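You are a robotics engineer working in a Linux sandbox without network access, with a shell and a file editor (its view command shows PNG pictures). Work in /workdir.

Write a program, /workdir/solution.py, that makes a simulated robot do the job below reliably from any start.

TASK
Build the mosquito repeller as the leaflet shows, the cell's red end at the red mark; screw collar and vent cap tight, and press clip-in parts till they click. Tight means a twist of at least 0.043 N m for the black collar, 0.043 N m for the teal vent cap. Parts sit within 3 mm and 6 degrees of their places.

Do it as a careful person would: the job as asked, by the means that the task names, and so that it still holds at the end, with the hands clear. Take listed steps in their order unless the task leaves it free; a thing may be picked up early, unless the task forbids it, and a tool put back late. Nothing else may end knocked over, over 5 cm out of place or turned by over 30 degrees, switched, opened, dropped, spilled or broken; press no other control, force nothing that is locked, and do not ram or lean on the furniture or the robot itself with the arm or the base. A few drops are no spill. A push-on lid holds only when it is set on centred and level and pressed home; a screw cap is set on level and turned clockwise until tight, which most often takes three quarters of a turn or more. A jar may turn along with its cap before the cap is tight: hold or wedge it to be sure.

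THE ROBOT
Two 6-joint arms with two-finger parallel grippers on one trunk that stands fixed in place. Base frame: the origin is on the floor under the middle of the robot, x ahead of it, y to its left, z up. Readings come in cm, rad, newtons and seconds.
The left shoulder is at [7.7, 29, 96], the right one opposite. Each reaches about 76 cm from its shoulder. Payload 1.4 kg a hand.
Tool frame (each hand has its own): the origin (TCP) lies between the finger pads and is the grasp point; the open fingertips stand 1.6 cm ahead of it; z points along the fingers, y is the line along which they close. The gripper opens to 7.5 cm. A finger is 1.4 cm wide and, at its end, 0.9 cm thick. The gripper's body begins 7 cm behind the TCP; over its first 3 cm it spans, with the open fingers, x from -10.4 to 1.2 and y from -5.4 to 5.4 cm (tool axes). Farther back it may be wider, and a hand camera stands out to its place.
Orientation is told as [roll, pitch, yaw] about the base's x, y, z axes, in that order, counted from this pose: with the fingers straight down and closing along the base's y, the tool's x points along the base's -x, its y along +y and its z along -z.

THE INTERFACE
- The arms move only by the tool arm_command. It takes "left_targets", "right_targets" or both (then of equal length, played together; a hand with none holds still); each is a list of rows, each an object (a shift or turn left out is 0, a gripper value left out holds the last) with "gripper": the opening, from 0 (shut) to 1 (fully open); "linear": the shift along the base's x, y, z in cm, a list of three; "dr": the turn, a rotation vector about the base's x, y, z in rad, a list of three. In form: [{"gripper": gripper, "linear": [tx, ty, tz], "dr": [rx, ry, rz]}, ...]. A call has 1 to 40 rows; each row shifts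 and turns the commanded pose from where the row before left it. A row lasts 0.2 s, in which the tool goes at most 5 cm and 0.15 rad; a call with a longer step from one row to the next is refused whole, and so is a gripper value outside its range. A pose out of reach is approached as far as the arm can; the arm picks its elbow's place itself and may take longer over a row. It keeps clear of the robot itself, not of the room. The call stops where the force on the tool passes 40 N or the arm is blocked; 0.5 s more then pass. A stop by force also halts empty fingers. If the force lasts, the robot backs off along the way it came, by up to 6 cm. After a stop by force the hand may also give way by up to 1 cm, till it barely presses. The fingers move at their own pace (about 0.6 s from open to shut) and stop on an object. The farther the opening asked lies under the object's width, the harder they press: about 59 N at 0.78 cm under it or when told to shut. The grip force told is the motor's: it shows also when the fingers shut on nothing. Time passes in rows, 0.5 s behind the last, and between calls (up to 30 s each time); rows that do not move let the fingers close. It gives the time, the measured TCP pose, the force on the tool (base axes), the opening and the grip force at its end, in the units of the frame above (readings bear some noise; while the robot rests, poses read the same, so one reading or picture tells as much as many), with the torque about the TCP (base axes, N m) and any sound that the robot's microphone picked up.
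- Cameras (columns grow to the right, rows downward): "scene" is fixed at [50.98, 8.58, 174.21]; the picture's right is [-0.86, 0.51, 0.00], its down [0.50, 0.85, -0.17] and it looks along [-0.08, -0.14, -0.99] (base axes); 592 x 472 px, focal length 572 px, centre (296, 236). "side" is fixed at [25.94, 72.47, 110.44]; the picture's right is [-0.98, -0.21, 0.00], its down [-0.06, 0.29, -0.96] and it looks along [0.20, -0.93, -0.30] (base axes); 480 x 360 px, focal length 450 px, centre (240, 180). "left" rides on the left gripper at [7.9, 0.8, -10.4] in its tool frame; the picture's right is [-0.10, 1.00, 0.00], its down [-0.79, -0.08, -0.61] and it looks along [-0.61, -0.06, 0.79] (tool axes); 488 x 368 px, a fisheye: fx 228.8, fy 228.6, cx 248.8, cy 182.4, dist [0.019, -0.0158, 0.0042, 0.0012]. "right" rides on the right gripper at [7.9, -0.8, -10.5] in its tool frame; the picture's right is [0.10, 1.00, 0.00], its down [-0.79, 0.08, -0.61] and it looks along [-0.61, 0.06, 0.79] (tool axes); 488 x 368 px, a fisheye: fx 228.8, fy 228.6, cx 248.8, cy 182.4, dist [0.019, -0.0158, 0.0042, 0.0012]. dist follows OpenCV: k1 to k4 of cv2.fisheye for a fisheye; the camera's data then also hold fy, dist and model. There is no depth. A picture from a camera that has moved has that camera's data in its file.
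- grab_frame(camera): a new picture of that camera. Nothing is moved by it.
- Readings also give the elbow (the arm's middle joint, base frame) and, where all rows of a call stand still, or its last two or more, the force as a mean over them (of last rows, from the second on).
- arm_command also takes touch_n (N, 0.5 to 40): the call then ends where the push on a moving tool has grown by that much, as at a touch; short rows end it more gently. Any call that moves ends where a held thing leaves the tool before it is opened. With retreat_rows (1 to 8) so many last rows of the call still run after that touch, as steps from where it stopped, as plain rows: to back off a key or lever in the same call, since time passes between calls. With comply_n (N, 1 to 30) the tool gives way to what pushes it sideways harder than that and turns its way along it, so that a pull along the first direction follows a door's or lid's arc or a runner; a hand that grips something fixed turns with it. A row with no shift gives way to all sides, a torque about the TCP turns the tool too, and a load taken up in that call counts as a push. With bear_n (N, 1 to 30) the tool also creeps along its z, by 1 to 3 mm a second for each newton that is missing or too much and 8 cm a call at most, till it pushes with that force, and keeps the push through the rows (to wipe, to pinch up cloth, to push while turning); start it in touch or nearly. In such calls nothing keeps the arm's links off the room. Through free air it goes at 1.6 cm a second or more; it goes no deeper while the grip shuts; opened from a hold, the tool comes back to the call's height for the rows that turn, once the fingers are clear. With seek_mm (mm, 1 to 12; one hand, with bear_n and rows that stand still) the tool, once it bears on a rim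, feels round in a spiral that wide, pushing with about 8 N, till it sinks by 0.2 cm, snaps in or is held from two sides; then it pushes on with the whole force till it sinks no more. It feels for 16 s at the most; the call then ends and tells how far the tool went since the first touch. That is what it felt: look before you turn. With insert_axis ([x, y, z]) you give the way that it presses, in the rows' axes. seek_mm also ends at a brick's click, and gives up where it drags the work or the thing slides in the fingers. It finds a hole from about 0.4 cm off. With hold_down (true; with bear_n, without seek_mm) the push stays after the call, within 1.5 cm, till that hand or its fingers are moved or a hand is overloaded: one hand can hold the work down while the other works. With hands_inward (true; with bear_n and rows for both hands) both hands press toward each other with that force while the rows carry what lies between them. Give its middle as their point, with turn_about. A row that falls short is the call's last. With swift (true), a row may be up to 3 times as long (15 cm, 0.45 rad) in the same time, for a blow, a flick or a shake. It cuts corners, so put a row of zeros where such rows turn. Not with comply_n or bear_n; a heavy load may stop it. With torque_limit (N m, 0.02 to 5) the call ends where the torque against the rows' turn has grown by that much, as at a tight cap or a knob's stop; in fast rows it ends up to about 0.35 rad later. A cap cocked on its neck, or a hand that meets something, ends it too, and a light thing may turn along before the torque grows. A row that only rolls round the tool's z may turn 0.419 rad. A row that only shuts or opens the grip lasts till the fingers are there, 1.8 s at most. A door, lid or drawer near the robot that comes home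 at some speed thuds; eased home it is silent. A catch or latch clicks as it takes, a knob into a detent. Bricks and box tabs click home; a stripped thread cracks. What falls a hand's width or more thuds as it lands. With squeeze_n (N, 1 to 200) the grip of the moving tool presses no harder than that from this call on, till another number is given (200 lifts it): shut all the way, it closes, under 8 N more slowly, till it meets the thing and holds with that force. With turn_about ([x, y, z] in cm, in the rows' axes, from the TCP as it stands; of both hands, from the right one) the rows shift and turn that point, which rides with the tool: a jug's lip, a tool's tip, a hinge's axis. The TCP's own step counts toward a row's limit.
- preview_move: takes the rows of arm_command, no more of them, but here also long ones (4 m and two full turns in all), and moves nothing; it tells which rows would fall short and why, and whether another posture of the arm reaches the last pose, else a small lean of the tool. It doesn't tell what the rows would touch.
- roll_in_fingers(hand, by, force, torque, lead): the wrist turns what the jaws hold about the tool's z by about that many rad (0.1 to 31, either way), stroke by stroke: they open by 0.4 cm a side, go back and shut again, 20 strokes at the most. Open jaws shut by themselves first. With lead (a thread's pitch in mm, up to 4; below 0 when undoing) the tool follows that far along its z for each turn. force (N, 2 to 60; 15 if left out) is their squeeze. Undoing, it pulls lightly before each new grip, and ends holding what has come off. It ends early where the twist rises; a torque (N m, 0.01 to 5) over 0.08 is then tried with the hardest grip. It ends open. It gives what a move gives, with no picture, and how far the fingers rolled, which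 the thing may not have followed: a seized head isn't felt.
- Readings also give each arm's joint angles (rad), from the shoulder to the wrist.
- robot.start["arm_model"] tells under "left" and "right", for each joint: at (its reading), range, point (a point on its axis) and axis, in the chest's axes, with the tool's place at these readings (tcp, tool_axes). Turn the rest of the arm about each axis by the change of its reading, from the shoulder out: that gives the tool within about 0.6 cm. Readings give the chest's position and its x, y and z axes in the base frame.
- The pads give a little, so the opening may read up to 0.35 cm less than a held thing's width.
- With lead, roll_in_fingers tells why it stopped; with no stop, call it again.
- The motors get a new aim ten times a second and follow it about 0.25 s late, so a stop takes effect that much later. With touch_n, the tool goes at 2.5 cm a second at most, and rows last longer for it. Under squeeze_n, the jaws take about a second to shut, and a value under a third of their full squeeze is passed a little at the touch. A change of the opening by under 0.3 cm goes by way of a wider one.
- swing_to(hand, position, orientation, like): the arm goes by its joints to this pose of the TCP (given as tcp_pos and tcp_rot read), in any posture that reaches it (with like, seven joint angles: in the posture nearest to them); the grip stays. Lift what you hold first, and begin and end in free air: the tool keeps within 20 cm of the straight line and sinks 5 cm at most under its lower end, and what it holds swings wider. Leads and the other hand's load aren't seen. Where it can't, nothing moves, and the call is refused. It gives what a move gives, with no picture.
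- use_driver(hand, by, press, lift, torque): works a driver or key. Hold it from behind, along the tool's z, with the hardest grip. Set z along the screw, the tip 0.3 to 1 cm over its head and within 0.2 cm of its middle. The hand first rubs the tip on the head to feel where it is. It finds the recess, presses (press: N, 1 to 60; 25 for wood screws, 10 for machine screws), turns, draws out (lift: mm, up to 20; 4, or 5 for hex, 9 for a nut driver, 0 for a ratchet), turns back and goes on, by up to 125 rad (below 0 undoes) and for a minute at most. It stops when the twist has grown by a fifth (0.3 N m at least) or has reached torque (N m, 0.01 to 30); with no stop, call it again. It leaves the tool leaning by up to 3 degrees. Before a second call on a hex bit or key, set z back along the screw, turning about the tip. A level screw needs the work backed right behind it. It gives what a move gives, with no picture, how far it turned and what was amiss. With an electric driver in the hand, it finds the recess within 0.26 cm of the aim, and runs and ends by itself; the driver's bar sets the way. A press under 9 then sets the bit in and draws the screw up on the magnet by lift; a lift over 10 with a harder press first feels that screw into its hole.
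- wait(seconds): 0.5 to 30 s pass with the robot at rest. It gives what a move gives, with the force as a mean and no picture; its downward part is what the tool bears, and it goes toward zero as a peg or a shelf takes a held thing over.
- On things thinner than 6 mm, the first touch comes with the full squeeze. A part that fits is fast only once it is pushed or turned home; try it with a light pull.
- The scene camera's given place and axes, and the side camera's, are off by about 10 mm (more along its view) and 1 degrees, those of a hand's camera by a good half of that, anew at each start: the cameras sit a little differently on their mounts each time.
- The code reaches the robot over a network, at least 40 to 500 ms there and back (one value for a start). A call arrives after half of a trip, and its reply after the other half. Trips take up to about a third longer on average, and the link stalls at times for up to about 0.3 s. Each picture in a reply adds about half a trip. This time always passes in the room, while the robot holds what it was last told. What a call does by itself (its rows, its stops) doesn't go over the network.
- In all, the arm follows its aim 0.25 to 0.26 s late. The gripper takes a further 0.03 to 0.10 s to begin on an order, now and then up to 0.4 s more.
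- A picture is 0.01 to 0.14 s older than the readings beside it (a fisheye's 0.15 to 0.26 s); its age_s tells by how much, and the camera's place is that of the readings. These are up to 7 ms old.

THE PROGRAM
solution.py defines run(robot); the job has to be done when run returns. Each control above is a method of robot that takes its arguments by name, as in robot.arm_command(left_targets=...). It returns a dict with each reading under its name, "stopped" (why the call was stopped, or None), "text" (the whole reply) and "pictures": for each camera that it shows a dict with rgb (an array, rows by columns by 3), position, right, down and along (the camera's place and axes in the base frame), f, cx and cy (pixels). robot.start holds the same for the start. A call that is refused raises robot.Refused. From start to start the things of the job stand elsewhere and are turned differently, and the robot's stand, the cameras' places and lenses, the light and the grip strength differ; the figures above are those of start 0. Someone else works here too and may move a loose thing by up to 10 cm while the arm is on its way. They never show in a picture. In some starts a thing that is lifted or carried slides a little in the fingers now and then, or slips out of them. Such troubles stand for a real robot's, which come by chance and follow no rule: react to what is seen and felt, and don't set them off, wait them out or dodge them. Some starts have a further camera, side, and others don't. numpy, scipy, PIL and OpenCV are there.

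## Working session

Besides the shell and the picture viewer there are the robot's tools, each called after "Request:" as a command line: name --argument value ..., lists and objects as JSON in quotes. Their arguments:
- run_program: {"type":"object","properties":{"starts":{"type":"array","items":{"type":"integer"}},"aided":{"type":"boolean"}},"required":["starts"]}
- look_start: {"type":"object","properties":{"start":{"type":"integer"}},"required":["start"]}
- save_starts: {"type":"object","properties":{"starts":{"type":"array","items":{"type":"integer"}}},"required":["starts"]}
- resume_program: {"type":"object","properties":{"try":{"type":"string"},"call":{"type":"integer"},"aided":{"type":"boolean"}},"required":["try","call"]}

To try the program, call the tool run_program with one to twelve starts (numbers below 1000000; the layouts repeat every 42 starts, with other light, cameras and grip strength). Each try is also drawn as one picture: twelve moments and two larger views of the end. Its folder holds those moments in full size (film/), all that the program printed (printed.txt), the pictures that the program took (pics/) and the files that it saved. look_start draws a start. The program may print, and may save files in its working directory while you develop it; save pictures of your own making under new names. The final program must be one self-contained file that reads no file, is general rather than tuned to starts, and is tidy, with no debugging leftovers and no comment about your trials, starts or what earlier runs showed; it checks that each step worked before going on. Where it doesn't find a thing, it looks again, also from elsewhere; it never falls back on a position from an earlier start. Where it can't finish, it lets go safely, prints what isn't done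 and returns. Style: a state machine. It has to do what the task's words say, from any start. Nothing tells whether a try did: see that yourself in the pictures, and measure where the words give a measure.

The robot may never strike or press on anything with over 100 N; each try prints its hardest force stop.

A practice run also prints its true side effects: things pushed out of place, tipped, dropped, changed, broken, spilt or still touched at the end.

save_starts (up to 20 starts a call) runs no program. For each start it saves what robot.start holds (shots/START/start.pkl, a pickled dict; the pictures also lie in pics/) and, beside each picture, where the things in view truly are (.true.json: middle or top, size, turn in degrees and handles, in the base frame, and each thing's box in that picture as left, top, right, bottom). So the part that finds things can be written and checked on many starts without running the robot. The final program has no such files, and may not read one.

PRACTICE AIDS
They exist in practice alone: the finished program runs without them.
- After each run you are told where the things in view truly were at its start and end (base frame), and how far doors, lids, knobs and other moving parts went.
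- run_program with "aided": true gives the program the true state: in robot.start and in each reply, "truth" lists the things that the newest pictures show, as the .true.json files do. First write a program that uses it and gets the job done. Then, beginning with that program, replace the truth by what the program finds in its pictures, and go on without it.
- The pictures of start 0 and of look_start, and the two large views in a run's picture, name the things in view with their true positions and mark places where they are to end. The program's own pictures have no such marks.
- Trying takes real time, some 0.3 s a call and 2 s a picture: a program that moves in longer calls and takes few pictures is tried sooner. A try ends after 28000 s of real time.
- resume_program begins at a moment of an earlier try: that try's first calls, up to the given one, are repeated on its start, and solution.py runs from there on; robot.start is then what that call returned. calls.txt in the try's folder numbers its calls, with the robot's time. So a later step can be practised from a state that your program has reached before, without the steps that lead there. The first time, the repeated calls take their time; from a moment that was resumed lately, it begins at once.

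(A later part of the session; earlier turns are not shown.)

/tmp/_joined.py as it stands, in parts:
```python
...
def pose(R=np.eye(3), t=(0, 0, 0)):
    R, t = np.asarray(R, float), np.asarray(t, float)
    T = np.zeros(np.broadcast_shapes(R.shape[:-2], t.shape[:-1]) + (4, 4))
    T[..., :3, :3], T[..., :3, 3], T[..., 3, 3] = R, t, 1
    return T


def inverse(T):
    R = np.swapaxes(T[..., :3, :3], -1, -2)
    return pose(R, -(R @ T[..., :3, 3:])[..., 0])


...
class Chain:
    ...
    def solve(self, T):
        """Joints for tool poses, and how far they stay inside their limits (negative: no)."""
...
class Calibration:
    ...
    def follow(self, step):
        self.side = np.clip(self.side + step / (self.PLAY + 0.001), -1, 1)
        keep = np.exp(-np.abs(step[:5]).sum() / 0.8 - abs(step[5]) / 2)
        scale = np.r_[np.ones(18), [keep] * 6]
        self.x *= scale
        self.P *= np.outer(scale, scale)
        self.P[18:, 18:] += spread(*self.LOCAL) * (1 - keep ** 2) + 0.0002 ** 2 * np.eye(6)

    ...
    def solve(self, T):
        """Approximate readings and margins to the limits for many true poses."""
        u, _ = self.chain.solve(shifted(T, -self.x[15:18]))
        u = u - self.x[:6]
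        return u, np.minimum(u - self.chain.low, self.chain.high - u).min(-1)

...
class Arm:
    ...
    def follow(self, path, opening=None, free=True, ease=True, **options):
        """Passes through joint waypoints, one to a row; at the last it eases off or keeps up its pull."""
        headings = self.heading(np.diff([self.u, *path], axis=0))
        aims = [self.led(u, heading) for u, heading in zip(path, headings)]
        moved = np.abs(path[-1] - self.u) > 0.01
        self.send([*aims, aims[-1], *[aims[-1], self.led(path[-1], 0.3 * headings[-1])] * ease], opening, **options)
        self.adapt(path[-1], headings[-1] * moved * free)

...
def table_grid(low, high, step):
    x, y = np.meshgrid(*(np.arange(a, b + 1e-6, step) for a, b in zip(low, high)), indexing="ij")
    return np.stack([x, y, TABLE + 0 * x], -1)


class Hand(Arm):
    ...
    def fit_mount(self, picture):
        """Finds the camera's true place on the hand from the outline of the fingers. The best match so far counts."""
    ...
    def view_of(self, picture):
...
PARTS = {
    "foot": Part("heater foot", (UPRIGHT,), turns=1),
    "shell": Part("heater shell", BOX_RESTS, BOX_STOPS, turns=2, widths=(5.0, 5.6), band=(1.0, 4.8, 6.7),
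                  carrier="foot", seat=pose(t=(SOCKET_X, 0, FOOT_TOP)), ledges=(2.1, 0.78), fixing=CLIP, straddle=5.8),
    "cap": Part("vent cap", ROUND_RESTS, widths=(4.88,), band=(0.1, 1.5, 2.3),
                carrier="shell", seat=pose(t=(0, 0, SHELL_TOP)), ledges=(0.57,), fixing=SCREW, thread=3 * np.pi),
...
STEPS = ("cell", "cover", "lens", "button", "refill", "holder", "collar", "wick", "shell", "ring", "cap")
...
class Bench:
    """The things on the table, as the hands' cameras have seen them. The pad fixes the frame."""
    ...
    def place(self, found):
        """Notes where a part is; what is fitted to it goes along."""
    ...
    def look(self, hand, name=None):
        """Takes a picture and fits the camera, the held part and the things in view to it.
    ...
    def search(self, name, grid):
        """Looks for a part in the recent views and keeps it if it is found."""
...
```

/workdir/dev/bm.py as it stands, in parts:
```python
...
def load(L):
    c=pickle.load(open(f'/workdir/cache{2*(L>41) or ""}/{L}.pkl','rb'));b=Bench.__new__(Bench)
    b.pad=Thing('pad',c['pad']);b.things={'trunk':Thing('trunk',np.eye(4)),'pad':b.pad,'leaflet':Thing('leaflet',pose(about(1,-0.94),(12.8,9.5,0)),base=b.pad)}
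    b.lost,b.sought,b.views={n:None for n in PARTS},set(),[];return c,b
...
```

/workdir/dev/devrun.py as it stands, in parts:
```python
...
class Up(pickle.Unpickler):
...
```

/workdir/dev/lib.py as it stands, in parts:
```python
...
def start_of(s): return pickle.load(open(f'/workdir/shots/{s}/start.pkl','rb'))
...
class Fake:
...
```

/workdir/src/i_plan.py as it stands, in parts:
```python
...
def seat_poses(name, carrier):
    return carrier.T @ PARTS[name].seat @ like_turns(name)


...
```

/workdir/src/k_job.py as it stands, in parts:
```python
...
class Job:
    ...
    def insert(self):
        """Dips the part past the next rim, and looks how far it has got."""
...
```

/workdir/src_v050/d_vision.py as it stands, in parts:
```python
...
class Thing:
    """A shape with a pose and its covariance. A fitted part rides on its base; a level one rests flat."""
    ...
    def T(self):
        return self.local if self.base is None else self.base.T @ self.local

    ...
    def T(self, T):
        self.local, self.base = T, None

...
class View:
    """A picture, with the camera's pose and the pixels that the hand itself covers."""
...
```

```bash
cd /workdir/dev; export OMP_NUM_THREADS=1; cat devrun.py | head -150; cat > /tmp/tr.py <<'E'
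import sys,os;sys.path.insert(0,'/workdir/dev')
from devrun import *
import devrun as D
D.ROB=None
for d in sorted(glob.glob('/workdir/runs/04[69]_start*')):
    fs=sorted(glob.glob(d+'/ck*.pkl'));out=[]
    for f in fs[4::max(1,len(fs)//8)]:
        job,state,n,truth=Up(open(f,'rb')).load()
        out.append('|'.join('%+2d,%+2d'%tuple(np.rint(h.trim[:,1]*1000)) for h in job.bench.hands))
    print(d[-8:],' '.join(out))
E
timeout 100 python3 /tmp/tr.py
```

```text
"""dev wrapper: logging, checkpoints, picture records"""
import os,sys
os.environ['OMP_NUM_THREADS']=os.environ['OPENBLAS_NUM_THREADS']='1'
import lib,re,traceback,json
from lib import *
class Rob:
    def __init__(s,r,n=0): s.r=r;s.n=n;s.start=r.start;s.Refused=r.Refused;s.truth={};s.clock=0;s.note(r.start)
    def note(s,rep):
        s.clock=rep.get('clock',s.clock);s.last=rep
        t=rep.get('truth')
        if t:
            for x in (t['things'] if isinstance(t,dict) else t):
                if x['name'] in SHORT: s.truth[SHORT[x['name']]]=x
    def __getattr__(s,k):
        f=getattr(s.r,k)
        def g(**a):
            rep=f(**a);s.n+=k!='preview_move';s.note(rep);print(s.n,k,{x:y for x,y in a.items() if 'targets' not in x},*[l for l in rep['text'].splitlines() if not re.match('chest|(left|right)_(elbow|joint)|truth',l)],sep=' | ',file=CALLS,flush=True)
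            extra=[l for l in rep['text'].splitlines() if re.search('sound|heard|click|thud|crack|short|reach|clear',l,re.I) and 'seek' not in a]
            if extra or rep.get('stopped') and 'torque' not in rep['stopped']: P('   !!',(rep.get('stopped') or '').split('; the comm')[0],*extra)
            return rep
        return g
def P(*a): print(*[f'{x:.2f}' if isinstance(x,(float,np.floating)) else x for x in a],file=LOG,flush=True)
QUIET=False;LIMIT=1500
MM=np.array([10,10,10,57.3,57.3,57.3])
def f1(v): return '['+' '.join('%.1f'%x for x in v)+']'
def record(view,things,tag,at,size):
    im=cv2.hconcat([closeup(view,at,size,240),closeup(view,at,size,240,things)]);cv2.imwrite(f'L{ROB.n:04d}_{tag}.png',im[...,::-1])
def closeup(v,X,size,n=260,things=()):
    z=unit(X-v.eye);r=unit(np.cross(z,EZ));dn=np.cross(z,r);a,b=np.meshgrid(*[np.linspace(-size,size,n)]*2)
    uv=v.project(X+a[...,None]*r+b[...,None]*dn).astype(np.float32);im=cv2.remap(v.image,uv,None,cv2.INTER_CUBIC)
    im=(255*np.clip(im/np.percentile(im,99.5),0,1)**.8).astype(np.uint8)
    for t in things:
        Q=v.contour(t,things)[0]-v.eye;Q=Q*(norm(X-v.eye)/(Q@z))[:,None]
        for p in Q: cv2.circle(im,tuple(np.round((np.array([p@r,p@dn])/size+1)/2*(n-1)*16).astype(int)),10,(255,0,255),-1,cv2.LINE_AA,4)
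    return im
def true_rel(name,ref='foot'):
    t,f=ROB.truth.get(name),ROB.truth.get(ref)
    if not t or not f: return ''
    d=(np.array(t['centre'])-f['centre'])@about(2,np.radians(f['yaw']));return f"TRUE {name} rel {d[0]:.2f} {d[1]:.2f} z{t['foot_top_z'][0]-75:.1f}-{t['foot_top_z'][1]-75:.1f} t{t['tilt']} y{wrap(t['yaw']-f['yaw'],360):.0f}"
_look=Bench.look
_snap=Hand.snap
def snap(hand):
    v=_snap(hand)
    if BENCH is not None:
        keep=BENCH.views;BENCH.views=[]
        Pk(open(f'K{ROB.n:04d}.pkl','wb')).dump((BENCH,hand.name,LOOKING,pack(ROB.last['pictures'][hand.name]),ROB.truth));BENCH.views=keep
    return v
Hand.snap=snap;BENCH=ROB=None
def replay(f):
    """bench, hand, name, truth; hand.snap gives the recorded picture"""
    b,h,name,pic,tr=Up(open(f,'rb')).load();hand=b.hands[h=='right'];pic=unpack(pic);hand.snap=lambda:hand.view_of(pic);return b,hand,name,tr
def look(b,hand,name=None):
    global BENCH,LOOKING
    BENCH,LOOKING=b,name
    e=hand.tool;t0=b.things[name].T if name in b.things else None;h0=hand.held.T if hand.held else None
    v=_look(b,hand,name);o=[f'  #{ROB.n} look {hand.name[0]}','' if b.views and b.views[-1] is v else 'NOLOC',f1(gap(hand.tool,e)*MM)]
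    things=b.scene
    if name in b.things: t=b.things[name];o+=[name,t.rating,f1(gap(t.T,t0)*MM)];at,size=t.middle,min(t.shape.radius,4)+1
    if hand.held:
        o+=['held',hand.held.rating,f1(gap(hand.held.T,h0)*MM)];w=Thing(hand.held.name,v.T@inverse(hand.mount)@hand.held.T);things=things+[w];at,size=w.middle-.5*EZ,w.shape.radius+1
    if name in b.things or hand.held:
        u=copy(v);u.free=hand.view_of(ROB.last['pictures'][hand.name]).free if 'pictures' in ROB.last and ROB.last['pictures'] else v.free;record(u,things,name or 'held',at,size)
    if not QUIET or 'NOLOC' in o: P(*o)
    return v
Bench.look=look
_search=Bench.search
def search(b,name,grid):
    t=_search(b,name,grid);tr=ROB.truth.get(name);e='';bad=False
    if t and tr and 'pad' in ROB.truth: e=f1((t.middle-b.pad.middle-tr['centre']+ROB.truth['pad']['centre'])*10)+f" tilt {np.degrees(np.arccos(np.clip(t.T[2,2],-1,1))):.0f}/{tr['tilt']} yaw {np.degrees(np.arctan2(t.T[1,0],t.T[0,0])):.0f}/{tr['yaw']}"
    if e: bad=norm(t.middle-b.pad.middle-tr['centre']+ROB.truth['pad']['centre'])>.3 or abs(np.degrees(np.arccos(np.clip(t.T[2,2],-1,1)))-tr['tilt'])>8 or (PARTS[name].turns and abs(wrap(np.degrees(np.arctan2(t.T[1,0],t.T[0,0]))-tr['yaw'],360/PARTS[name].turns))>6 and tr['tilt']<30)
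    if not QUIET or not t or t.rating<.5 or bad: P('  search',name,t and t.rating,e)
    return t
Bench.search=search
_measure=Bench.measure
def measure(b,name,views):
    t,e=_measure(b,name,views);P('  seen',name,len(views),t.rating,'rise',e,true_rel(name)[10+len(name):]);return t,e
Bench.measure=measure
_follow=Arm.follow
def follow(h,path,opening=None,free=True,ease=True,**k):
    u=h.u[5]
    try: _follow(h,path,opening,free,ease,**k)
    except Stopped as e:
        if not ease: TW.append('%.1f:STOP'%(u-h.u[5]))
        raise
    if not ease: TW.append('%.1f:%.2f'%(u-h.u[5],h.twist))
Arm.follow=follow;TW=[]
_rub=Arm.rub
def rub(h,point):
    p0=apply(h.tool,point);tr=[];send=h.send
    def s(*a,**k): send(*a,**k);tr.append(f1((apply(h.tool,point)-p0)*10).replace(' ',','))
    h.send=s
    try: r=_rub(h,point)
    finally: del h.send
    P('  rub',int(r),len(tr),*tr);return r
Arm.rub=rub
_nudge=Arm.nudge
def nudge(h,step,free=True):
    u=h.u;sd=h.cal.side.copy();_nudge(h,step,free);print(ROB.n,h.name[0],int(free),*np.round(np.r_[step*1000,(h.u-u)*1000,sd],1),file=NUDGES,flush=True)
Arm.nudge=nudge;NUDGES=open('/dev/null','w')
lib.print=P;LOG=sys.stdout
class Pk(pickle.Pickler):
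    def persistent_id(s,o):
        if isinstance(o,Rob): return 'rob'
        if isinstance(o,Shape): return next((k for k,v in SHAPES.items() if v is o),None)
class Up(pickle.Unpickler):
    def find_class(s,m,n): return (ROB.Refused if ROB else Exception) if n=='Refused' else super().find_class(m,n)
    def persistent_load(s,k): return ROB if k=='rob' else SHAPES[k]
def checkpoint(job,state):
    import gzip
    b=job.bench;keep=b.views;b.views=[]
    try: Pk(open(f'ck{ROB.n:04d}.pkl','wb')).dump((job,state.__name__,ROB.n,ROB.truth))
    except Exception as e: os.remove(f'ck{ROB.n:04d}.pkl')
    b.views=keep
def begin(robot,resume=None):
    global LOG,CALLS,ROB,NUDGES
    NUDGES=open('nudges.txt','w')
    LOG=open('log.txt','w');CALLS=open('replies.txt','w');ROB=Rob(robot)
    if resume:
        job,state,ROB.n,ROB.truth=Up(open(resume,'rb')).load();return job,getattr(job,state)
    job=Job(ROB);return job,job.survey
def status(job):
    h=job.leg.hand;o=[]
    if h.held and job.leg.final:
        try:
            o+=[f1(job.offset()*10),'r%.1f/%.1f'%(job.carrier.rating,h.held.rating)]
            t,f=ROB.truth.get(job.name),ROB.truth.get('foot')
            foot=job.bench.things['foot'];W=h.tool@h.held.T
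            e=(apply(W,h.held.shape.middle)-foot.middle)-(np.array(t['centre'])-f['centre']);x=unit(h.tool[:3,0]*[1,1,0])
            o+=['err',f1(np.array([e@x,e@np.cross(x,EZ),e[2]])*10),'t%.0f'%np.degrees(np.arccos(W[2,2]))]
        except Exception: pass
    return o+[true_rel(job.name)[10+len(job.name):]]
CHAINS=[STEPS,STEPS[:4],STEPS[4:8],('refill',*STEPS[8:])]
def start_number(): return int(os.getcwd().split('start')[-1])
def drive(job,state,until=None,skip=False):
    while state:
        n=state.__name__;o=[]
        if n=='finish' and skip and len(job.todo)>1:
            P('SKIP',job.name)
            if job.holding: job.hand.open_to(4);job.withdraw(job.hand)
            gone={job.name}
            for k in STEPS:
                if PARTS[k].carrier in gone: gone.add(k)
            job.todo=[k for k in job.todo if k not in gone];job.begin_part()
            if job.todo: state=job.locate;continue
        if n=='pick': o=[job.name,job.leg.hand.name,'final' if job.leg.final else 'free' if job.leg.goals is None else 'stop',f'tilt={np.degrees(np.arccos(min(1,-(squared_up(job.name,job.bench.things[job.name].T)@job.leg.grip)[2,2]))):.0f}',job.leg.cost]
        elif n in VERBOSE: o=status(job)
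        if n not in('locate','plan','approach','set_down','align','insert','sink','stroke','wind_back','check','next_part') or not QUIET:
            if TW: P('  twists',*TW);TW.clear()
            P(f'{n.upper()} #{ROB.n}',*o)
        if n not in('stroke','wind_back'): checkpoint(job,state)
start884 +1,-1|+0,+1 -1,+1|-2,-1 +0,+3|-1,-2 +0,+3|-2,-1 -1,+2|-3,+2 +0,+3|-1,+0 +3,+4|-1,-2 +3,+4|-1,-2
start885 +0,+3|+0,+3 +0,+4|-3,+0 +2,+4|-3,-4 -4,+4|-3,-1 +0,+3|-4,-4 -1,+4|-4,-4 -3,-3|-4,-4 +1,+2|-4,-4
start887 +2,-1|+0,+1 -1,-4|+4,+0 -2,-1|+4,+1 -3,+4|+4,+1 -3,-3|+3,+2 -4,-4|+3,+4 -1,+1|+3,+4 +0,+1|+4,+4 +0,+0|+4,+4
start891 +0,-1|+2,+3 +4,+3|-1,+4 +4,+4|+1,+4 +4,+4|+2,+4 +4,+4|+2,+4 +4,+4|+2,+4 +3,+3|+0,+3 +1,+0|+0,+3
start893 +3,+1|+1,+2 +1,+3|+2,+3 +4,+4|+1,+2 -4,+3|+0,+2 +0,+3|+0,+2 +2,+3|+0,-1 +0,+4|+0,-1 +0,+3|+0,-1
start896 +1,+1|+0,-1 -4,+0|+0,+1 -2,-2|+0,+2 -4,-2|-2,-3 -4,-1|-1,-2 -2,-2|-1,+3 -1,-2|-3,-2 +1,+0|-4,-3
start901 +2,-1|+1,-1 +2,+0|+3,+1 +1,+2|+2,+2 -1,+3|+3,+2 -1,+1|+2,+2 +1,+1|+1,+3 +1,+3|+1,+1 +0,+3|-1,+2 +0,+3|-1,+1
start905 +1,+0|-2,+3 +2,+1|-3,+1 +2,+1|-3,+2 +2,+1|+0,+4 +0,+2|+2,+4 +3,+4|+4,+4 +2,+2|+1,+4 -3,-3|+0,+4
start908 +0,-2|-2,+3 -4,-1|-1,+3 -2,-4|-1,+0 -3,-3|+1,+2 +1,+4|+4,+4 +3,+4|+4,+4 +2,+4|+4,+4 +4,+4|+4,+4 +4,+4|+4,+4
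start916 -1,+0|-2,-2 +0,+1|-4,-4 +0,+1|-4,+1 +0,+1|-3,+2 +0,+1|-3,+4 +1,+0|-1,+3 -1,+3|-1,+4 +2,+4|+0,+4
start919 -1,+1|-1,+4 -4,-1|+2,+3 -4,-3|+1,+4 -3,-1|+2,+4 -4,-2|+0,+3 -4,-4|-3,+2 -2,-2|-4,-1 -3,+0|-3,-1 +0,+4|-3,-1
start922 -1,+0|-2,+3 -2,+3|+3,+4 -2,+1|+4,+4 -2,+0|+1,+1 -3,+2|+2,+1 -1,+1|+4,+1 +1,+4|+3,+4 -4,-2|+2,+1 +1,+2|+3,+1
start927 -2,-2|+2,+2 -4,+0|+1,+3 -4,+2|+1,+4 +0,+4|+1,+1 -2,+1|+1,+2 +2,+4|-4,-2 -1,+1|-4,-3 +0,+4|-3,-4
start947 +0,+0|-2,+4 -2,+0|-2,+4 +0,+4|-2,+4 -1,+1|-2,+3 +1,+4|-3,+2 -1,+4|-4,+4 -3,+0|-4,+4 -1,+0|-4,+4
start950 +1,+0|-1,+0 -1,+3|-1,+0 +0,+1|-4,+2 +1,+3|-4,-4 +0,+4|-4,-4 +1,+3|-4,+1 -3,+2|-4,-4 -2,+4|-4,-4
start955 +2,+1|+0,+2 +0,+4|+0,+2 +3,+4|+3,+3 +2,+4|+3,+3 +3,+4|+3,+3 +4,+4|+4,+3 +2,+4|+3,+4 +2,+4|+3,+4 +2,+2|+3,+4
start956 +0,-1|+0,+2 -4,-4|+0,+0 -2,+3|+1,+1 -2,+2|+0,+4 -3,+1|-1,+0 +1,+2|+0,+2 +1,-1|+3,+4 +1,+0|+4,+4 +2,+3|+3,+4
start958 +2,+0|+0,+3 +0,+2|+0,+2 -3,+1|-4,+2 -3,+0|+0,+4 -4,-2|+1,+4 -1,-1|+1,+2 +1,-1|+3,+4 +0,+3|-2,+3
```

```bash
cd /workdir/dev; cat > /tmp/nu.py <<'E'
import glob,numpy as np
allr=[]
for d in sorted(glob.glob('/workdir/runs/04[69]_start*')):
    rows=[l.split() for l in open(d+'/nudges.txt')]
    for h in 'lr':
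        a=np.array([[float(x) for x in r[2:15]]+[float(r[0])] for r in rows if r[1]==h and r[2]=='1'])
        if not len(a): continue
        s,m=a[:,2],a[:,8]; k=np.abs(s)>0.4
        r=(m-s)[k]; up=s[k]>0
        allr+=list(zip(s[k],m[k]))
        print(d[-3:],h,len(r),'pos: med %.1f sd %.1f'%(np.median(r[up]),r[up].std()) if up.any() else '','| neg: med %.1f sd %.1f'%(np.median(r[~up]),r[~up].std()) if (~up).any() else '', '| worst runs',' '.join('%.0f'%x for x in (np.convolve(r,np.ones(5)/5,'valid').min(),np.convolve(r,np.ones(5)/5,'valid').max())) if len(r)>5 else '')
E
python3 /tmp/nu.py; sed -n 1,140p ../src/b_arm.py | sed -n '/^class Chain/,/^class Arm/p'
```

```text
884 l 32 pos: med -3.0 sd 2.1 | neg: med -3.6 sd 0.0 | worst runs -5 -1
884 r 19 pos: med -2.9 sd 1.9 | neg: med 5.7 sd 0.0 | worst runs -5 -0
885 l 99 pos: med -6.1 sd 11.7 | neg: med -0.3 sd 13.0 | worst runs -36 2
885 r 39 pos: med -1.1 sd 7.0 | neg: med 4.9 sd 8.3 | worst runs -3 14
887 l 31 pos: med -2.5 sd 5.2 | neg: med 4.1 sd 4.0 | worst runs -13 4
887 r 9 pos: med -1.9 sd 3.1  | worst runs -3 1
891 l 60 pos: med -4.7 sd 4.8 | neg: med 3.4 sd 2.8 | worst runs -17 4
891 r 39 pos: med -7.7 sd 6.5  | worst runs -25 -3
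893 l 49 pos: med -2.6 sd 4.6 | neg: med 3.6 sd 4.6 | worst runs -14 6
893 r 12 pos: med -2.5 sd 3.1 | neg: med 1.9 sd 1.3 | worst runs -3 1
896 l 28 pos: med -0.5 sd 3.0 | neg: med 1.2 sd 2.1 | worst runs -4 2
896 r 24 pos: med -3.1 sd 4.0 | neg: med 4.9 sd 4.8 | worst runs -5 3
901 l 34 pos: med -2.9 sd 1.9 | neg: med 3.8 sd 2.8 | worst runs -5 2
901 r 11 pos: med -3.5 sd 1.5  | worst runs -4 -3
905 l 28 pos: med -1.9 sd 4.8 | neg: med 1.1 sd 2.1 | worst runs -9 3
905 r 63 pos: med -5.4 sd 4.1 | neg: med 4.6 sd 4.9 | worst runs -9 3
908 l 46 pos: med -3.7 sd 4.6 | neg: med 2.8 sd 5.1 | worst runs -15 5
908 r 49 pos: med -3.0 sd 2.9 | neg: med -1.2 sd 1.9 | worst runs -6 0
916 l 37 pos: med -2.1 sd 2.4 | neg: med 0.2 sd 1.6 | worst runs -4 1
916 r 60 pos: med -10.0 sd 18.0 | neg: med 34.7 sd 17.2 | worst runs -29 60
919 l 49 pos: med -2.9 sd 3.9 | neg: med 3.8 sd 4.6 | worst runs -7 6
919 r 30 pos: med -5.5 sd 5.8 | neg: med 2.8 sd 0.0 | worst runs -16 2
922 l 52 pos: med -2.4 sd 4.8 | neg: med 2.5 sd 3.5 | worst runs -7 6
922 r 34 pos: med -4.0 sd 2.3 | neg: med -0.6 sd 3.0 | worst runs -6 -2
927 l 63 pos: med -1.9 sd 1.9 | neg: med 2.4 sd 4.1 | worst runs -5 3
927 r 24 pos: med -1.8 sd 3.7 | neg: med 2.7 sd 0.0 | worst runs -4 2
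947 l 39 pos: med -2.6 sd 3.2 | neg: med 2.9 sd 1.9 | worst runs -8 4
947 r 32 pos: med -4.1 sd 2.1 | neg: med 4.9 sd 3.0 | worst runs -6 6
950 l 49 pos: med -4.6 sd 6.4 | neg: med 2.7 sd 0.6 | worst runs -15 2
950 r 32 pos: med -2.8 sd 5.4 | neg: med 5.5 sd 3.5 | worst runs -5 9
955 l 72 pos: med -5.8 sd 6.7 | neg: med 3.1 sd 2.4 | worst runs -27 3
955 r 12 pos: med -3.8 sd 1.6  | worst runs -4 -2
956 l 58 pos: med -4.1 sd 6.5 | neg: med 2.1 sd 4.0 | worst runs -20 4
956 r 46 pos: med -5.0 sd 3.6  | worst runs -9 -1
958 l 43 pos: med -1.0 sd 3.9 | neg: med 4.4 sd 2.5 | worst runs -4 7
958 r 61 pos: med -4.9 sd 5.5 | neg: med -1.2 sd 2.2 | worst runs -14 -1
class Chain:
    """Closed-form kinematics. Joints: azimuth, shoulder, elbow, wrist pitch, wrist lean, roll."""

    REAL = [0, 1, 3, 4, 5, 6]
    ZERO = np.array([0, 0, 1, 1, 1, 0]) * np.pi / 2
    LEAST_ELBOW = -1.05

    def __init__(self, model, chest):
        point = np.array(model["point"])[self.REAL] + chest
        axis = np.array(model["axis"])[self.REAL]
        mirror = np.sign(axis[0, 2])
        self.sign = np.array([mirror, 1, 1, 1, -mirror, -mirror])
        u = self.joints(model["at"])
        self.low, self.high = np.sort(self.joints(np.array(model["range"]).T), axis=0)
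        self.low[2] = max(self.low[2], self.LEAST_ELBOW)
        self.base = point[0] * [1, 1, 0]
        wrist = point[5] + axis[5] * ((point[4] - point[5]) @ axis[5])
        links = np.diff([self.base, point[1], point[2], point[3], wrist], axis=0) @ about(2, u[0])
        pitches = np.r_[0, np.cumsum(u[1:4])]
        self.links = np.array([about(1, -a) @ v * [1, 0, 1] for a, v in zip(pitches, links)])
        self.hand = np.array(model["tool_axes"]) @ (model["tcp"] + chest - wrist) * [1, 0, 1]

    def joints(self, reading):
        return (np.asarray(reading)[..., self.REAL] - self.ZERO) * self.sign

    def frames(self, u):
        yaw = about(2, u[..., 0])
        pitches = np.cumsum(u[..., 1:4], -1)
        turns = [yaw] + [yaw @ about(1, pitches[..., k]) for k in range(3)]
        points = [self.base + 0 * yaw[..., 0]]
        for R, link in zip(turns, self.links):
            points.append(points[-1] + R @ link)
        R = turns[3] @ about(0, u[..., 4]) @ about(2, u[..., 5]) @ DOWN
        axes = [yaw[..., 2]] + [yaw[..., 1]] * 3 + [turns[3][..., 0], -R[..., 2]]
        return pose(R, points[-1] + R @ self.hand), points + points[-1:], axes

    def forward(self, u):
        return self.frames(np.asarray(u))[0]

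    def jacobian(self, u, at=None):
        T, points, axes = self.frames(u)
        axes = np.array(axes)
        at = T[:3, 3] if at is None else at
        return np.vstack([cross(axes, at - np.array(points)).T, axes.T])

    def solve(self, T):
        """Joints for tool poses, and how far they stay inside their limits (negative: no)."""
        R = T[..., :3, :3]
        wrist = T[..., :3, 3] - R @ self.hand - self.base
        yaw = np.arctan2(wrist[..., 1], wrist[..., 0])
        M = about(2, -yaw) @ R @ DOWN
        lean = -np.arcsin(np.clip(M[..., 1, 2], -1, 1))
        pitch = np.arctan2(M[..., 0, 2], M[..., 2, 2])
        roll = np.arctan2(M[..., 1, 0], M[..., 1, 1])
        last = about(1, pitch) @ self.links[3] + self.links[0]
        r = np.hypot(wrist[..., 0], wrist[..., 1]) - last[..., 0]
        z = wrist[..., 2] - last[..., 2]
        d, (a, b) = np.hypot(r, z), norm(self.links[1:3], axis=1)
        bends = np.arctan2(self.links[1:3, 0], self.links[1:3, 2])
        inner = lambda a, b: np.arccos(np.clip((a * a + d * d - b * b) / (2 * a * d), -1, 1))
        upper = np.arctan2(r, z) - inner(a, b) - bends[0]
        fore = np.arctan2(r, z) + inner(b, a) - bends[1]
        u = np.stack([yaw, upper, fore - upper, pitch - fore, lean, roll], -1)
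        return u, np.minimum(u - self.low, self.high - u).min(-1)


class Calibration:
    """Kalman filter on how the true arm differs from its readings.

    State: joint offsets, play, sag under weight, a shift of the base, and a local
    remainder that is forgotten as the arm moves on.
    """

    PLAY = np.array([0.003, 0.001, 0.001, 0.002, 0.003, 0.0045])
    LOCAL = np.array([0.003, 0.003, 0.004, 0.005, 0.004, 0.005])

    def __init__(self, chain):
        self.chain = chain
        self.x = np.r_[np.zeros(6), self.PLAY, np.zeros(12)]
        self.P = spread(*[0.03] * 6, *[0.0012] * 6, *[0.015] * 3, 2.5, 2.5, 0.5, *self.LOCAL)
        self.side = np.zeros(6)

    def follow(self, step):
        self.side = np.clip(self.side + step / (self.PLAY + 0.001), -1, 1)
        keep = np.exp(-np.abs(step[:5]).sum() / 0.8 - abs(step[5]) / 2)
        scale = np.r_[np.ones(18), [keep] * 6]
        self.x *= scale
        self.P *= np.outer(scale, scale)
        self.P[18:, 18:] += spread(*self.LOCAL) * (1 - keep ** 2) + 0.0002 ** 2 * np.eye(6)

    def terms(self, u, side=None):
        """The matrix that takes the state to joint errors."""
        T, points, axes = self.chain.frames(u)
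        sag = np.zeros((6, 3))
        weight = 0.7 * points[4] + 0.3 * T[:3, 3]
        for k in range(3):
            sag[k + 1, k] = cross(weight - points[k + 1], -EZ) @ axes[k + 1] / 30
        side = self.side if side is None else side
        return np.hstack([np.eye(6), -np.diag(side), sag, np.zeros((6, 3)), np.eye(6)])

    def true_pose(self, u, side=None):
        return shifted(self.chain.forward(u + self.terms(u, side) @ self.x), self.x[15:18])

    def sensitivity(self, u, at):
        F = self.chain.jacobian(u, at) @ self.terms(u)
        F[:3, 15:18] = np.eye(3)
        return F

    def joints_for(self, T, side=None):
        """The readings at which the tool truly has pose T."""
        u, _ = self.chain.solve(shifted(T, -self.x[15:18]))
        return u - self.terms(u - self.terms(u, side) @ self.x, side) @ self.x

    def solve(self, T):
        """Approximate readings and margins to the limits for many true poses."""
        u, _ = self.chain.solve(shifted(T, -self.x[15:18]))
        u = u - self.x[:6]
        return u, np.minimum(u - self.chain.low, self.chain.high - u).min(-1)

    def learn(self, F, prior, change, posterior):
        gain = self.P @ F.T @ np.linalg.inv(prior)
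        self.x += gain @ change
        self.P -= gain @ (prior - posterior) @ gain.T


class Stopped(Trouble):
    """The robot has cut a move short."""


class Arm:
```

```bash
cd /workdir/dev; cat > /tmp/nu2.py <<'E'
import glob,numpy as np,re
for run,h in (('046_start916','r'),('046_start885','l'),('046_start891','r'),('049_start955','l'),('049_start956','l')):
    d='/workdir/runs/'+run
    rows=[l.split() for l in open(d+'/nudges.txt')]
    log=[(int(re.search(r'#(\d+)',l).group(1)),l.strip()[:70]) for l in open(d+'/log.txt') if '#' in l]
    rep={int(l.split(' | ')[0]):l for l in open(d+'/replies.txt') if l[0].isdigit()}
    print(run);c=0
    for r in rows:
        if r[1]==h and r[2]=='1' and abs(float(r[4])-float(r[10]))>13 and c<14:
            c+=1;n=int(r[0]);pos=re.search({'l':'left','r':'right'}[h]+r'_tcp_pos: (\[.*?\])',rep[n]);f=re.search({'l':'left','r':'right'}[h]+r'_ft_force: (\[.*?\])',rep[n])
            print(' ',n,' '.join(r[3:9]),'->',' '.join(r[9:15]),pos and pos.group(1),f and f.group(1),[t for k,t in log if k<=n][-1][:40])
E
python3 /tmp/nu2.py
```

```text
046_start916
  164 -7.1 -37.5 64.8 -46.3 12.0 -3.5 -> 0.4 0.7 5.9 -18.3 -0.4 -6.0 [25.88, 4.35, 78.46] [-2.0, -3.3, 2.1] PICK #156 holder right free tilt=0 0.19
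  165 -7.6 -38.1 58.4 -27.7 12.5 0.9 -> -0.1 0.3 0.3 -1.7 0.1 0.7 [25.9, 4.37, 78.44] [-1.7, -3.6, 1.2] PICK #156 holder right free tilt=0 0.19
  166 -7.5 -38.3 58.1 -26.0 12.3 0.4 -> 0.2 0.5 -0.0 -0.8 0.0 -0.1 [25.9, 4.39, 78.42] [-2.0, -4.3, 2.2] PICK #156 holder right free tilt=0 0.19
  167 -7.7 -38.8 58.2 -25.2 12.3 0.5 -> -0.7 -0.7 1.1 -1.9 0.3 0.4 [25.93, 4.39, 78.42] [-0.8, -1.2, 1.1] PICK #156 holder right free tilt=0 0.19
  168 -7.3 -38.3 57.0 -23.2 12.1 0.2 -> 0.3 0.0 -0.1 -0.0 0.1 -0.2 [25.92, 4.4, 78.42] [0.1, -1.7, 2.2] PICK #156 holder right free tilt=0 0.19
  217 -52.3 52.0 -47.7 49.6 42.8 114.6 -> -32.1 119.2 -100.2 84.6 54.3 115.2 [23.96, -26.91, 76.73] [2.8, 1.3, 7.2] PICK #209 cover right free tilt=15 2.45
  218 -15.3 -60.6 51.1 -35.0 -11.5 -5.7 -> 3.0 -0.2 1.4 -1.2 -2.4 -5.5 [23.93, -26.88, 76.72] [1.3, -0.6, 9.6] PICK #209 cover right free tilt=15 2.45
  219 -16.6 -60.4 50.1 -34.0 -10.4 -1.3 -> -0.2 -2.4 2.4 -2.6 0.4 0.1 [23.93, -26.88, 76.72] [1.4, -0.8, 9.9] PICK #209 cover right free tilt=15 2.45
  220 -16.5 -58.4 48.3 -31.9 -10.5 -1.4 -> 0.0 0.0 0.0 0.0 0.0 0.0 [23.93, -26.88, 76.72] [0.0, -0.4, 9.1] PICK #209 cover right free tilt=15 2.45
  221 -16.5 -58.4 48.3 -31.9 -10.5 -1.4 -> -0.2 -0.2 0.6 -0.7 -0.1 0.2 [23.93, -26.89, 76.71] [-0.4, -0.4, 9.4] PICK #209 cover right free tilt=15 2.45
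  296 -10.3 -26.1 41.7 -38.2 -9.0 -15.4 -> -0.7 1.8 -1.4 -0.2 1.1 -3.8 [36.03, -28.23, 76.48] [-4.9, 0.5, 6.7] PICK #288 lens right stop tilt=26 6.53
  297 -10.0 -27.9 43.1 -38.1 -9.6 -12.1 -> 0.4 0.5 -0.5 0.6 -0.2 -0.2 [36.03, -28.22, 76.48] [-5.0, 0.6, 6.0] PICK #288 lens right stop tilt=26 6.53
  298 -10.2 -28.5 43.6 -38.6 -9.4 -12.0 -> -0.2 0.6 -1.2 0.8 0.5 -1.4 [36.04, -28.21, 76.48] [-1.7, 0.0, 5.6] PICK #288 lens right stop tilt=26 6.53
  299 -10.1 -29.2 44.8 -39.3 -9.7 -10.7 -> 0.1 3.8 -5.7 5.9 -0.6 0.3 [36.05, -28.22, 76.49] [-2.5, 1.0, 5.7] PICK #288 lens right stop tilt=26 6.53
046_start885
  982 0.0 17.9 0.0 -66.1 -13.0 -4.5 -> 1.3 1.2 -0.7 -2.5 -1.3 -1.7 [49.93, 25.59, 84.71] [2.3, -0.2, 3.3] PRESS_HOME #975
  983 0.0 17.0 0.0 -63.0 -13.2 -3.4 -> 0.7 0.1 0.4 -1.5 0.0 -2.4 [49.96, 25.62, 84.69] [1.8, -0.4, 3.5] PRESS_HOME #975
  984 0.0 16.7 0.0 -61.8 -13.7 -1.7 -> 1.2 0.2 0.2 -1.2 0.1 0.5 [49.99, 25.67, 84.68] [-6.3, 1.0, 1.7] PRESS_HOME #975
  985 0.0 16.4 0.0 -60.7 -14.6 -2.5 -> 0.1 1.1 -1.7 -0.0 0.6 -1.2 [50.02, 25.68, 84.67] [-5.0, 0.7, 2.0] PRESS_HOME #975
  986 0.0 16.2 0.0 -59.4 -15.0 -1.5 -> 0.4 0.0 0.4 -1.0 -0.1 1.0 [50.03, 25.69, 84.66] [-2.2, 0.8, 2.3] PRESS_HOME #975
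  1015 0.0 28.7 0.0 -41.7 15.9 5.0 -> -1.4 1.4 -2.7 -0.8 7.5 10.2 [50.55, 25.21, 85.07] [-4.8, 0.5, 3.6] PRESS_HOME #1008
  1016 0.0 28.8 0.0 -38.8 12.7 -4.5 -> -1.5 5.4 -10.9 1.5 5.6 -0.7 [50.76, 25.2, 85.1] [-6.7, 0.7, 3.6] PRESS_HOME #1008
  1017 3.9 -8.6 62.5 -83.5 -1.3 -7.5 -> 3.1 -29.9 51.2 -33.9 -10.5 -4.0 [50.49, 25.22, 85.12] [4.2, -2.0, 6.7] PRESS_HOME #1008
  1018 0.0 30.1 0.0 -40.5 12.8 -0.9 -> -2.1 0.7 -0.1 -0.5 3.8 2.7 [50.49, 25.18, 85.1] [-4.1, 0.9, 3.1] PRESS_HOME #1008
  1019 0.0 29.6 0.0 -40.0 12.3 -2.4 -> -1.1 3.8 -8.6 2.6 4.1 -0.5 [50.64, 25.18, 85.15] [-5.5, 0.5, 4.2] PRESS_HOME #1008
  1038 0.0 32.5 0.0 -34.6 -0.5 0.1 -> -1.2 1.4 -1.4 0.8 5.5 2.2 [41.55, 24.3, 81.74] [-7.5, 1.7, 5.8] PRESS_HOME #1031
  1039 0.0 32.4 0.0 -34.0 -3.8 -0.5 -> 0.2 2.1 -3.3 2.9 -0.6 2.6 [41.56, 24.3, 81.74] [-6.0, 1.4, 6.6] PRESS_HOME #1031
  1040 0.0 32.1 0.0 -32.9 -3.6 -2.7 -> -0.7 3.0 -4.6 5.4 0.9 -0.2 [41.56, 24.29, 81.74] [-3.6, 0.1, 7.3] PRESS_HOME #1031
  1041 0.0 32.1 0.0 -32.7 -3.1 -1.9 -> -0.2 2.5 -3.9 4.4 2.1 0.7 [41.57, 24.31, 81.74] [-3.6, 1.4, 6.9] PRESS_HOME #1031
046_start891
  186 0.0 26.8 0.0 -39.6 4.1 2.8 -> -1.5 1.5 -1.8 1.4 1.5 1.7 [38.48, -25.24, 77.61] [-2.4, -1.3, 5.6] PICK #179 lens right stop tilt=0 4.64
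  187 0.0 25.9 0.0 -39.0 4.6 2.1 -> 1.0 0.5 -0.9 0.5 0.3 -0.7 [38.48, -25.19, 77.61] [-1.5, -0.1, 6.0] PICK #179 lens right stop tilt=0 4.64
  188 0.0 25.9 0.0 -38.7 3.8 2.2 -> -0.7 1.4 -2.6 2.8 0.8 0.5 [38.5, -25.2, 77.61] [-1.8, 0.2, 5.9] PICK #179 lens right stop tilt=0 4.64
  189 0.0 25.7 0.0 -38.0 3.9 2.1 -> -1.2 0.7 -0.5 0.3 1.0 1.4 [38.5, -25.22, 77.59] [-1.2, -0.7, 4.7] PICK #179 lens right stop tilt=0 4.64
  190 0.0 25.2 0.0 -37.5 4.4 1.1 -> -1.0 0.5 -1.0 1.6 0.7 0.8 [38.51, -25.25, 77.59] [-4.1, -1.6, 5.0] PICK #179 lens right stop tilt=0 4.64
  524 0.0 17.1 0.0 -27.5 -8.9 -3.4 -> -1.3 3.5 0.0 -32.7 -3.3 -0.7 [40.23, -0.48, 78.98] [0.7, 0.9, 0.5] PICK #517 button right stop tilt=30 16.4
049_start955
  908 0.0 37.9 0.0 -38.8 4.0 10.1 -> -0.9 9.4 -4.2 -0.7 7.8 15.2 [23.14, 24.22, 78.45] [-3.0, -1.1, 8.5] PICK #896 ring left final tilt=20 6.13
  909 0.0 33.4 0.0 -34.1 -2.4 -1.7 -> -0.1 4.7 -5.5 7.1 -0.3 0.4 [23.13, 24.21, 78.48] [-1.7, -1.6, 9.2] PICK #896 ring left final tilt=20 6.13
  910 0.0 34.6 0.0 -35.3 -2.0 -1.8 -> 0.5 2.2 -2.6 3.5 -0.4 -1.5 [23.13, 24.22, 78.49] [-2.5, -1.5, 8.5] PICK #896 ring left final tilt=20 6.13
  911 0.0 35.1 0.0 -36.2 -1.9 -0.9 -> -1.5 6.4 -8.3 11.0 1.3 1.5 [23.12, 24.22, 78.56] [-2.4, 0.0, 9.1] PICK #896 ring left final tilt=20 6.13
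  912 8.1 9.2 21.3 -60.3 -11.9 -11.7 -> 4.1 -7.7 8.3 -10.6 -3.7 -4.9 [23.15, 24.25, 78.52] [-0.7, -2.7, 8.5] PICK #896 ring left final tilt=20 6.13
049_start956
  336 0.0 21.3 0.0 -25.6 -2.4 4.7 -> -0.2 2.0 -2.8 3.2 0.3 4.9 [43.01, -5.06, 78.39] [-3.0, 4.1, 4.7] PICK #323 button left stop tilt=30 17.13
  337 0.0 21.0 0.0 -25.0 -1.9 2.0 -> 0.5 0.7 -1.7 2.3 -0.9 6.6 [43.01, -5.02, 78.38] [-2.2, 3.1, 4.7] PICK #323 button left stop tilt=30 17.13
  338 0.0 20.9 0.0 -24.8 -2.0 -3.3 -> -0.1 1.0 -1.4 0.6 1.4 0.1 [43.02, -5.02, 78.39] [-2.8, 3.0, 4.2] PICK #323 button left stop tilt=30 17.13
  339 0.0 20.6 0.0 -23.7 -3.0 -3.3 -> -1.8 0.9 -1.2 0.9 0.3 -0.0 [42.97, -5.1, 78.37] [-4.0, 6.2, 4.4] PICK #323 button left stop tilt=30 17.13
  340 0.0 21.8 0.0 -24.2 2.4 -2.3 -> -1.4 1.2 -3.8 4.8 7.1 -4.1 [43.0, -5.12, 78.48] [-1.5, 2.2, 3.7] PICK #323 button left stop tilt=30 17.13
```

Request:
save_starts --starts '[1001,1007]'

```text
shots/1001: start.pkl, pics/000_scene.true.json, pics/000_right.true.json, pics/000_left.true.json, pics/000_side.true.json
shots/1007: start.pkl, pics/000_scene.true.json, pics/000_right.true.json, pics/000_left.true.json, pics/000_side.true.json
```

```bash
cd /workdir; cat dev/lib.py | head -60; cat dev/bp.py; sed -n '/^class Thing/,/^def /p' src/c_shapes.py | head -70
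```

```text
import glob,pickle,os,sys,time
def source(skip=()): return ''.join(open(f).read() for f in sorted(glob.glob('/workdir/src/*.py')) if os.path.basename(f)[0] not in skip)
open("/tmp/_joined.py","w").write(source());exec(compile(source(),"/tmp/_joined.py","exec"))
np.set_printoptions(precision=2,suppress=True,linewidth=190)
NAMES=dict(foot='weighted heater foot',cell='green heater cell',refill='amber refill',wick='beige wick',cover='teal cell cover',holder='white wick holder',collar='black collar',shell='white heater shell',ring='brown heating ring',cap='teal vent cap',button='orange button cap',lens='green lamp lens',pad='grey parts pad')
SHORT={v:k for k,v in NAMES.items()}
def start_of(s): return pickle.load(open(f'/workdir/shots/{s}/start.pkl','rb'))
def truth_of(s):
    import json
    return {SHORT[t['name']]:t for f in glob.glob(f'/workdir/shots/{s%42}/pics/*.true.json') for t in json.load(open(f))['things'] if t['name'] in SHORT}
def pack(p): return {**p,'rgb':cv2.imencode('.png',p['rgb'])[1]}
def unpack(p): return {**p,'rgb':cv2.imdecode(p['rgb'],1)}
def stream(f):
    with open(f,'rb') as h:
        while True:
            try: yield pickle.load(h)
            except EOFError: return
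def tile(ims,cols):
    h=max(i.shape[0] for i in ims);w=max(i.shape[1] for i in ims)
    M=np.zeros((h*((len(ims)+cols-1)//cols),w*cols,3),np.uint8)
    for k,i in enumerate(ims): M[k//cols*h:k//cols*h+i.shape[0],k%cols*w:k%cols*w+i.shape[1]]=i
    return M
def save(f,im): cv2.imwrite('/workdir/v/'+f,im[...,::-1])
def draw(v,things,z=1,scene=None,at=None,size=None,gain=1,dots=True):
    im=np.clip(v.image*gain*(.6+.4*v.free[...,None]),0,255).astype(np.uint8);o=np.zeros(2)
    if at is not None: o=np.array(at)-size/2/z
    im=cv2.warpAffine(im,np.array([[z,0,-o[0]*z],[0,z,-o[1]*z]],float),(size,size) if size else (int(im.shape[1]*z),int(im.shape[0]*z)),flags=cv2.INTER_CUBIC)
    for t in things if dots else ():
        for u in v.contour(t,things if scene is None else scene)[1]: cv2.circle(im,tuple(np.round((u-o)*z*16).astype(int)),10,(255,0,255),-1,cv2.LINE_AA,4)
    return im
class Fake:
    def __init__(s,st): s.start=st
def closeup(v,X,size,n=260,things=()):
    z=unit(X-v.eye);r=unit(np.cross(z,EZ));dn=np.cross(z,r);a,b=np.meshgrid(*[np.linspace(-size,size,n)]*2)
    uv=v.project(X+a[...,None]*r+b[...,None]*dn).astype(np.float32);im=cv2.remap(v.image,uv,None,cv2.INTER_CUBIC)
    im=(255*np.clip(im/np.percentile(im,99.5),0,1)**.8).astype(np.uint8)
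    for t in things:
        Q=v.contour(t,things)[0]-v.eye;Q=Q*(norm(X-v.eye)/(Q@z))[:,None]
        for p in Q: cv2.circle(im,tuple(np.round((np.array([p@r,p@dn])/size+1)/2*(n-1)*16).astype(int)),10,(255,0,255),-1,cv2.LINE_AA,4)
    return im
"""plans for odd parts"""
from bi import *
import devrun as D
Bench.search=D._search
def world(L):
    f=f'/workdir/cache/w{L}.pk'
    if not os.path.exists(f):
        c,b,tr=survey(L)
        for n in PARTS:
            if n in c and abs(tr[n]['tilt'])>4 and len(views(c,n))>1: p=true_at(b,tr,n);b.views=views(c,n)[:4];b.search(n,table_grid(p[:2]-2,p[:2]+2,.3))
        pickle.dump({n:(t.T,t.level,t.snug) for n,t in b.things.items() if n in PARTS},open(f,'wb'))
    c,b=load(L)
    for n,(T,level,snug) in pickle.load(open(f,'rb')).items(): b.place(Thing(n,T,level=level));b.things[n].snug=snug
    b.lost={}
    run=next(r for r in sorted(glob.glob('/workdir/runs/0[34]*'),reverse=True) if int(r.split('start')[1])%42==L and len(glob.glob(r+'/K*'))>7 and r[14:17] in('037','038','041'))
    b.hands=D.replay(sorted(glob.glob(run+'/K*'))[7])[0].hands;return b,truth_of(L)
def plans(L,only=None):
    b,tr=world(L);out=[]
    for k in range(2):
        leg=better_place(b)
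        if leg: b.things['foot'].T=leg.goals
    for n in STEPS:
        odd=abs(tr[n]['tilt']-90*(n=='cell'))>4;o=[];t0=time.time()
        if n not in b.things: out.append(n+' LOST');continue
        for k in range(6 if odd or only else 0):
            t=b.things[n];kind='';leg=Planner(n,b).first_leg()
            if not leg: leg=Planner(n,b,bold=True).first_leg();kind='BOLD '
            if not leg: leg=freeing_leg(n,b);kind='FREE '
            if not leg: o.append('NONE');break
            tool=squared_up(n,t.T)@leg.grip
            o.append(f'{kind}t{tilt(t):.0f} {leg.hand.name[0]} {np.degrees(np.arccos(min(1,-tool[2,2]))):.0f}/{np.degrees(np.arcsin(tool[2,1])):.0f} c{leg.cost:.1f}')
            if leg.final or leg.goals is None: break
            b.place(Thing(n,leg.goals[0],level=True))
        if o and (odd or len(o)>1 or o[0][0]!='t'): out.append(n+': '+' > '.join(o))
        carrier=b.things[PARTS[n].carrier];base=carrier.base or carrier
        b.place(Thing(n,inverse(base.T)@seat_poses(n,carrier)[0],base=base))
    print('P',L,'; '.join(out),flush=True)
if __name__=='__main__':
    for L in [int(a) for a in sys.argv[2:]] or [2,3,4,5,6,7,8,9,11,13,14,15,18,19,21,23,24,25,26,27,29,31,32,34][int(sys.argv[1])::2]: plans(L)
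```

```bash
cd /workdir/dev; export OMP_NUM_THREADS=1; cat > r1001.py <<'E'
"""replays the pictures of a real run"""
from lib import *
import json
from PIL import Image
RUN='/workdir/runs/050_start1001'
st=start_of(1001);b=Bench(Fake(st))
pics=sorted((int(os.path.basename(f).split('_')[0]),os.path.basename(f)[:-5].split('_')[1],f) for f in glob.glob(RUN+'/pics/*.json') if not os.path.basename(f).startswith('000'))
def put(n,h,f,width):
    hand=b.hands[h=='right'];p=json.load(open(f));p['rgb']=np.array(Image.open(f[:-4]+'png').convert('RGB'))
    U,_,V=np.linalg.svd(View(p).T[:3,:3]);T=pose(U@V,View(p).T[:3,3])
    u=hand.chain.solve(T@inverse(hand.told_mount))[0];hand.cal.follow(u-hand.u);hand.u=u;hand.width=width
    def snap():
        if not hand.held and len(hand.mount_matches)<3 and width>7: hand.fit_mount(p)
        return hand.view_of(p)
    hand.snap=snap;return hand
if __name__=='__main__':
    for n,h,f in pics[:8]: b.look(put(n,h,f,7.5))
    c=b.pad.T[:3,3]
    for name in ('foot','shell','cap','ring','wick'):
        t=b.search(name,table_grid(c[:2]-[16,34],c[:2]+[13,42],0.4));print(name,t.rating,t.middle)
    b.lost={}
    for name in STEPS[:7]:
        carrier=b.things[PARTS[name].carrier];base=carrier.base or carrier
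        b.place(Thing(name,inverse(base.T)@seat_poses(name,carrier)[0],base=base))
    b.views=[]
    for h in b.hands: h.snap=None;h.robot=None
    import devrun
    devrun.Pk(open('/tmp/b1001.pk','wb')).dump(b)
    print([h.mount_matches for h in b.hands],b.pad.middle)
E
time python3 r1001.py; sed -n '/^class View/,/^def /p' ../src/d_vision.py | head -40
```

```text
foot 1.0935481701674976 [40.69  8.47 76.62]
shell 0.858747166690639 [50.25 -8.18 80.1 ]
cap 1.1127779737615655 [42.54 -8.19 77.61]
ring 1.2185490722643713 [ 43.02 -16.2   77.1 ]
wick 1.1365052510515878 [ 50.21 -22.53  79.45]
[[np.float64(90.47575533237912), np.float64(108.19758352901412), np.float64(80.65377596151264)], [np.float64(106.43050356773824), np.float64(108.0425689241171), np.float64(112.72439222554675)]] [ 43.  -18.   75.7]
class View:
    """A picture, with the camera's pose and the pixels that the hand itself covers."""

    def __init__(self, picture, T=None, cov=None):
        self.image = cv2.GaussianBlur(picture["rgb"].astype(np.float32), (0, 0), 0.6)
        self.focal = np.array([picture["f"], picture.get("fy", picture["f"])])
        self.centre = np.array([picture["cx"], picture["cy"]]) - 0.5
        self.dist = picture["dist"] if picture.get("model") == "fisheye" else None
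        u, _, v = np.linalg.svd(np.array([picture["right"], picture["down"], picture["along"]]).T)
        self.T, self.cov = pose(u @ v, picture["position"]) if T is None else T, cov
        self.free = np.pad(np.ones(np.array(self.image.shape[:2]) - 8, np.uint8), 4)
        if self.dist is not None:
            self.free *= cv2.circle(np.zeros_like(self.free), self.centre.astype(int), 238, 1, -1)
        self.white, self.beside_pad, self.sensitivity, self.maps = np.ones(3), 0, None, {}

    @property
    def eye(self):
        return self.T[:3, 3]

    def moved(self, T, cov=None):
        view = copy(self)
        view.T, view.cov = T, self.cov if cov is None else cov
        return view

    def project(self, X):
        return self.pixels((np.asarray(X, float) - self.eye) @ self.T[:3, :3])

    def pixels(self, X):
        if self.dist is None:
            return self.centre + self.focal * X[..., :2] / np.maximum(X[..., 2:], 1e-3)
        r = np.hypot(X[..., 0], X[..., 1]) + 1e-9
        angle = np.arctan2(r, X[..., 2])
        s, k = np.minimum(angle * angle, 2.5), self.dist
        angle *= 1 + s * (k[0] + s * (k[1] + s * (k[2] + s * k[3])))
        return self.centre + self.focal * X[..., :2] * (angle / r)[..., None]

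    def sample(self, uv, image=None):
        image = self.image if image is None else image
        flat = np.zeros((-(-uv.size // 1024) * 512 + 512, 2), np.float32)
        flat[:uv.size // 2] = uv.reshape(-1, 2)
real	0m34.946s
user	0m33.020s
sys	0m0.408s
```

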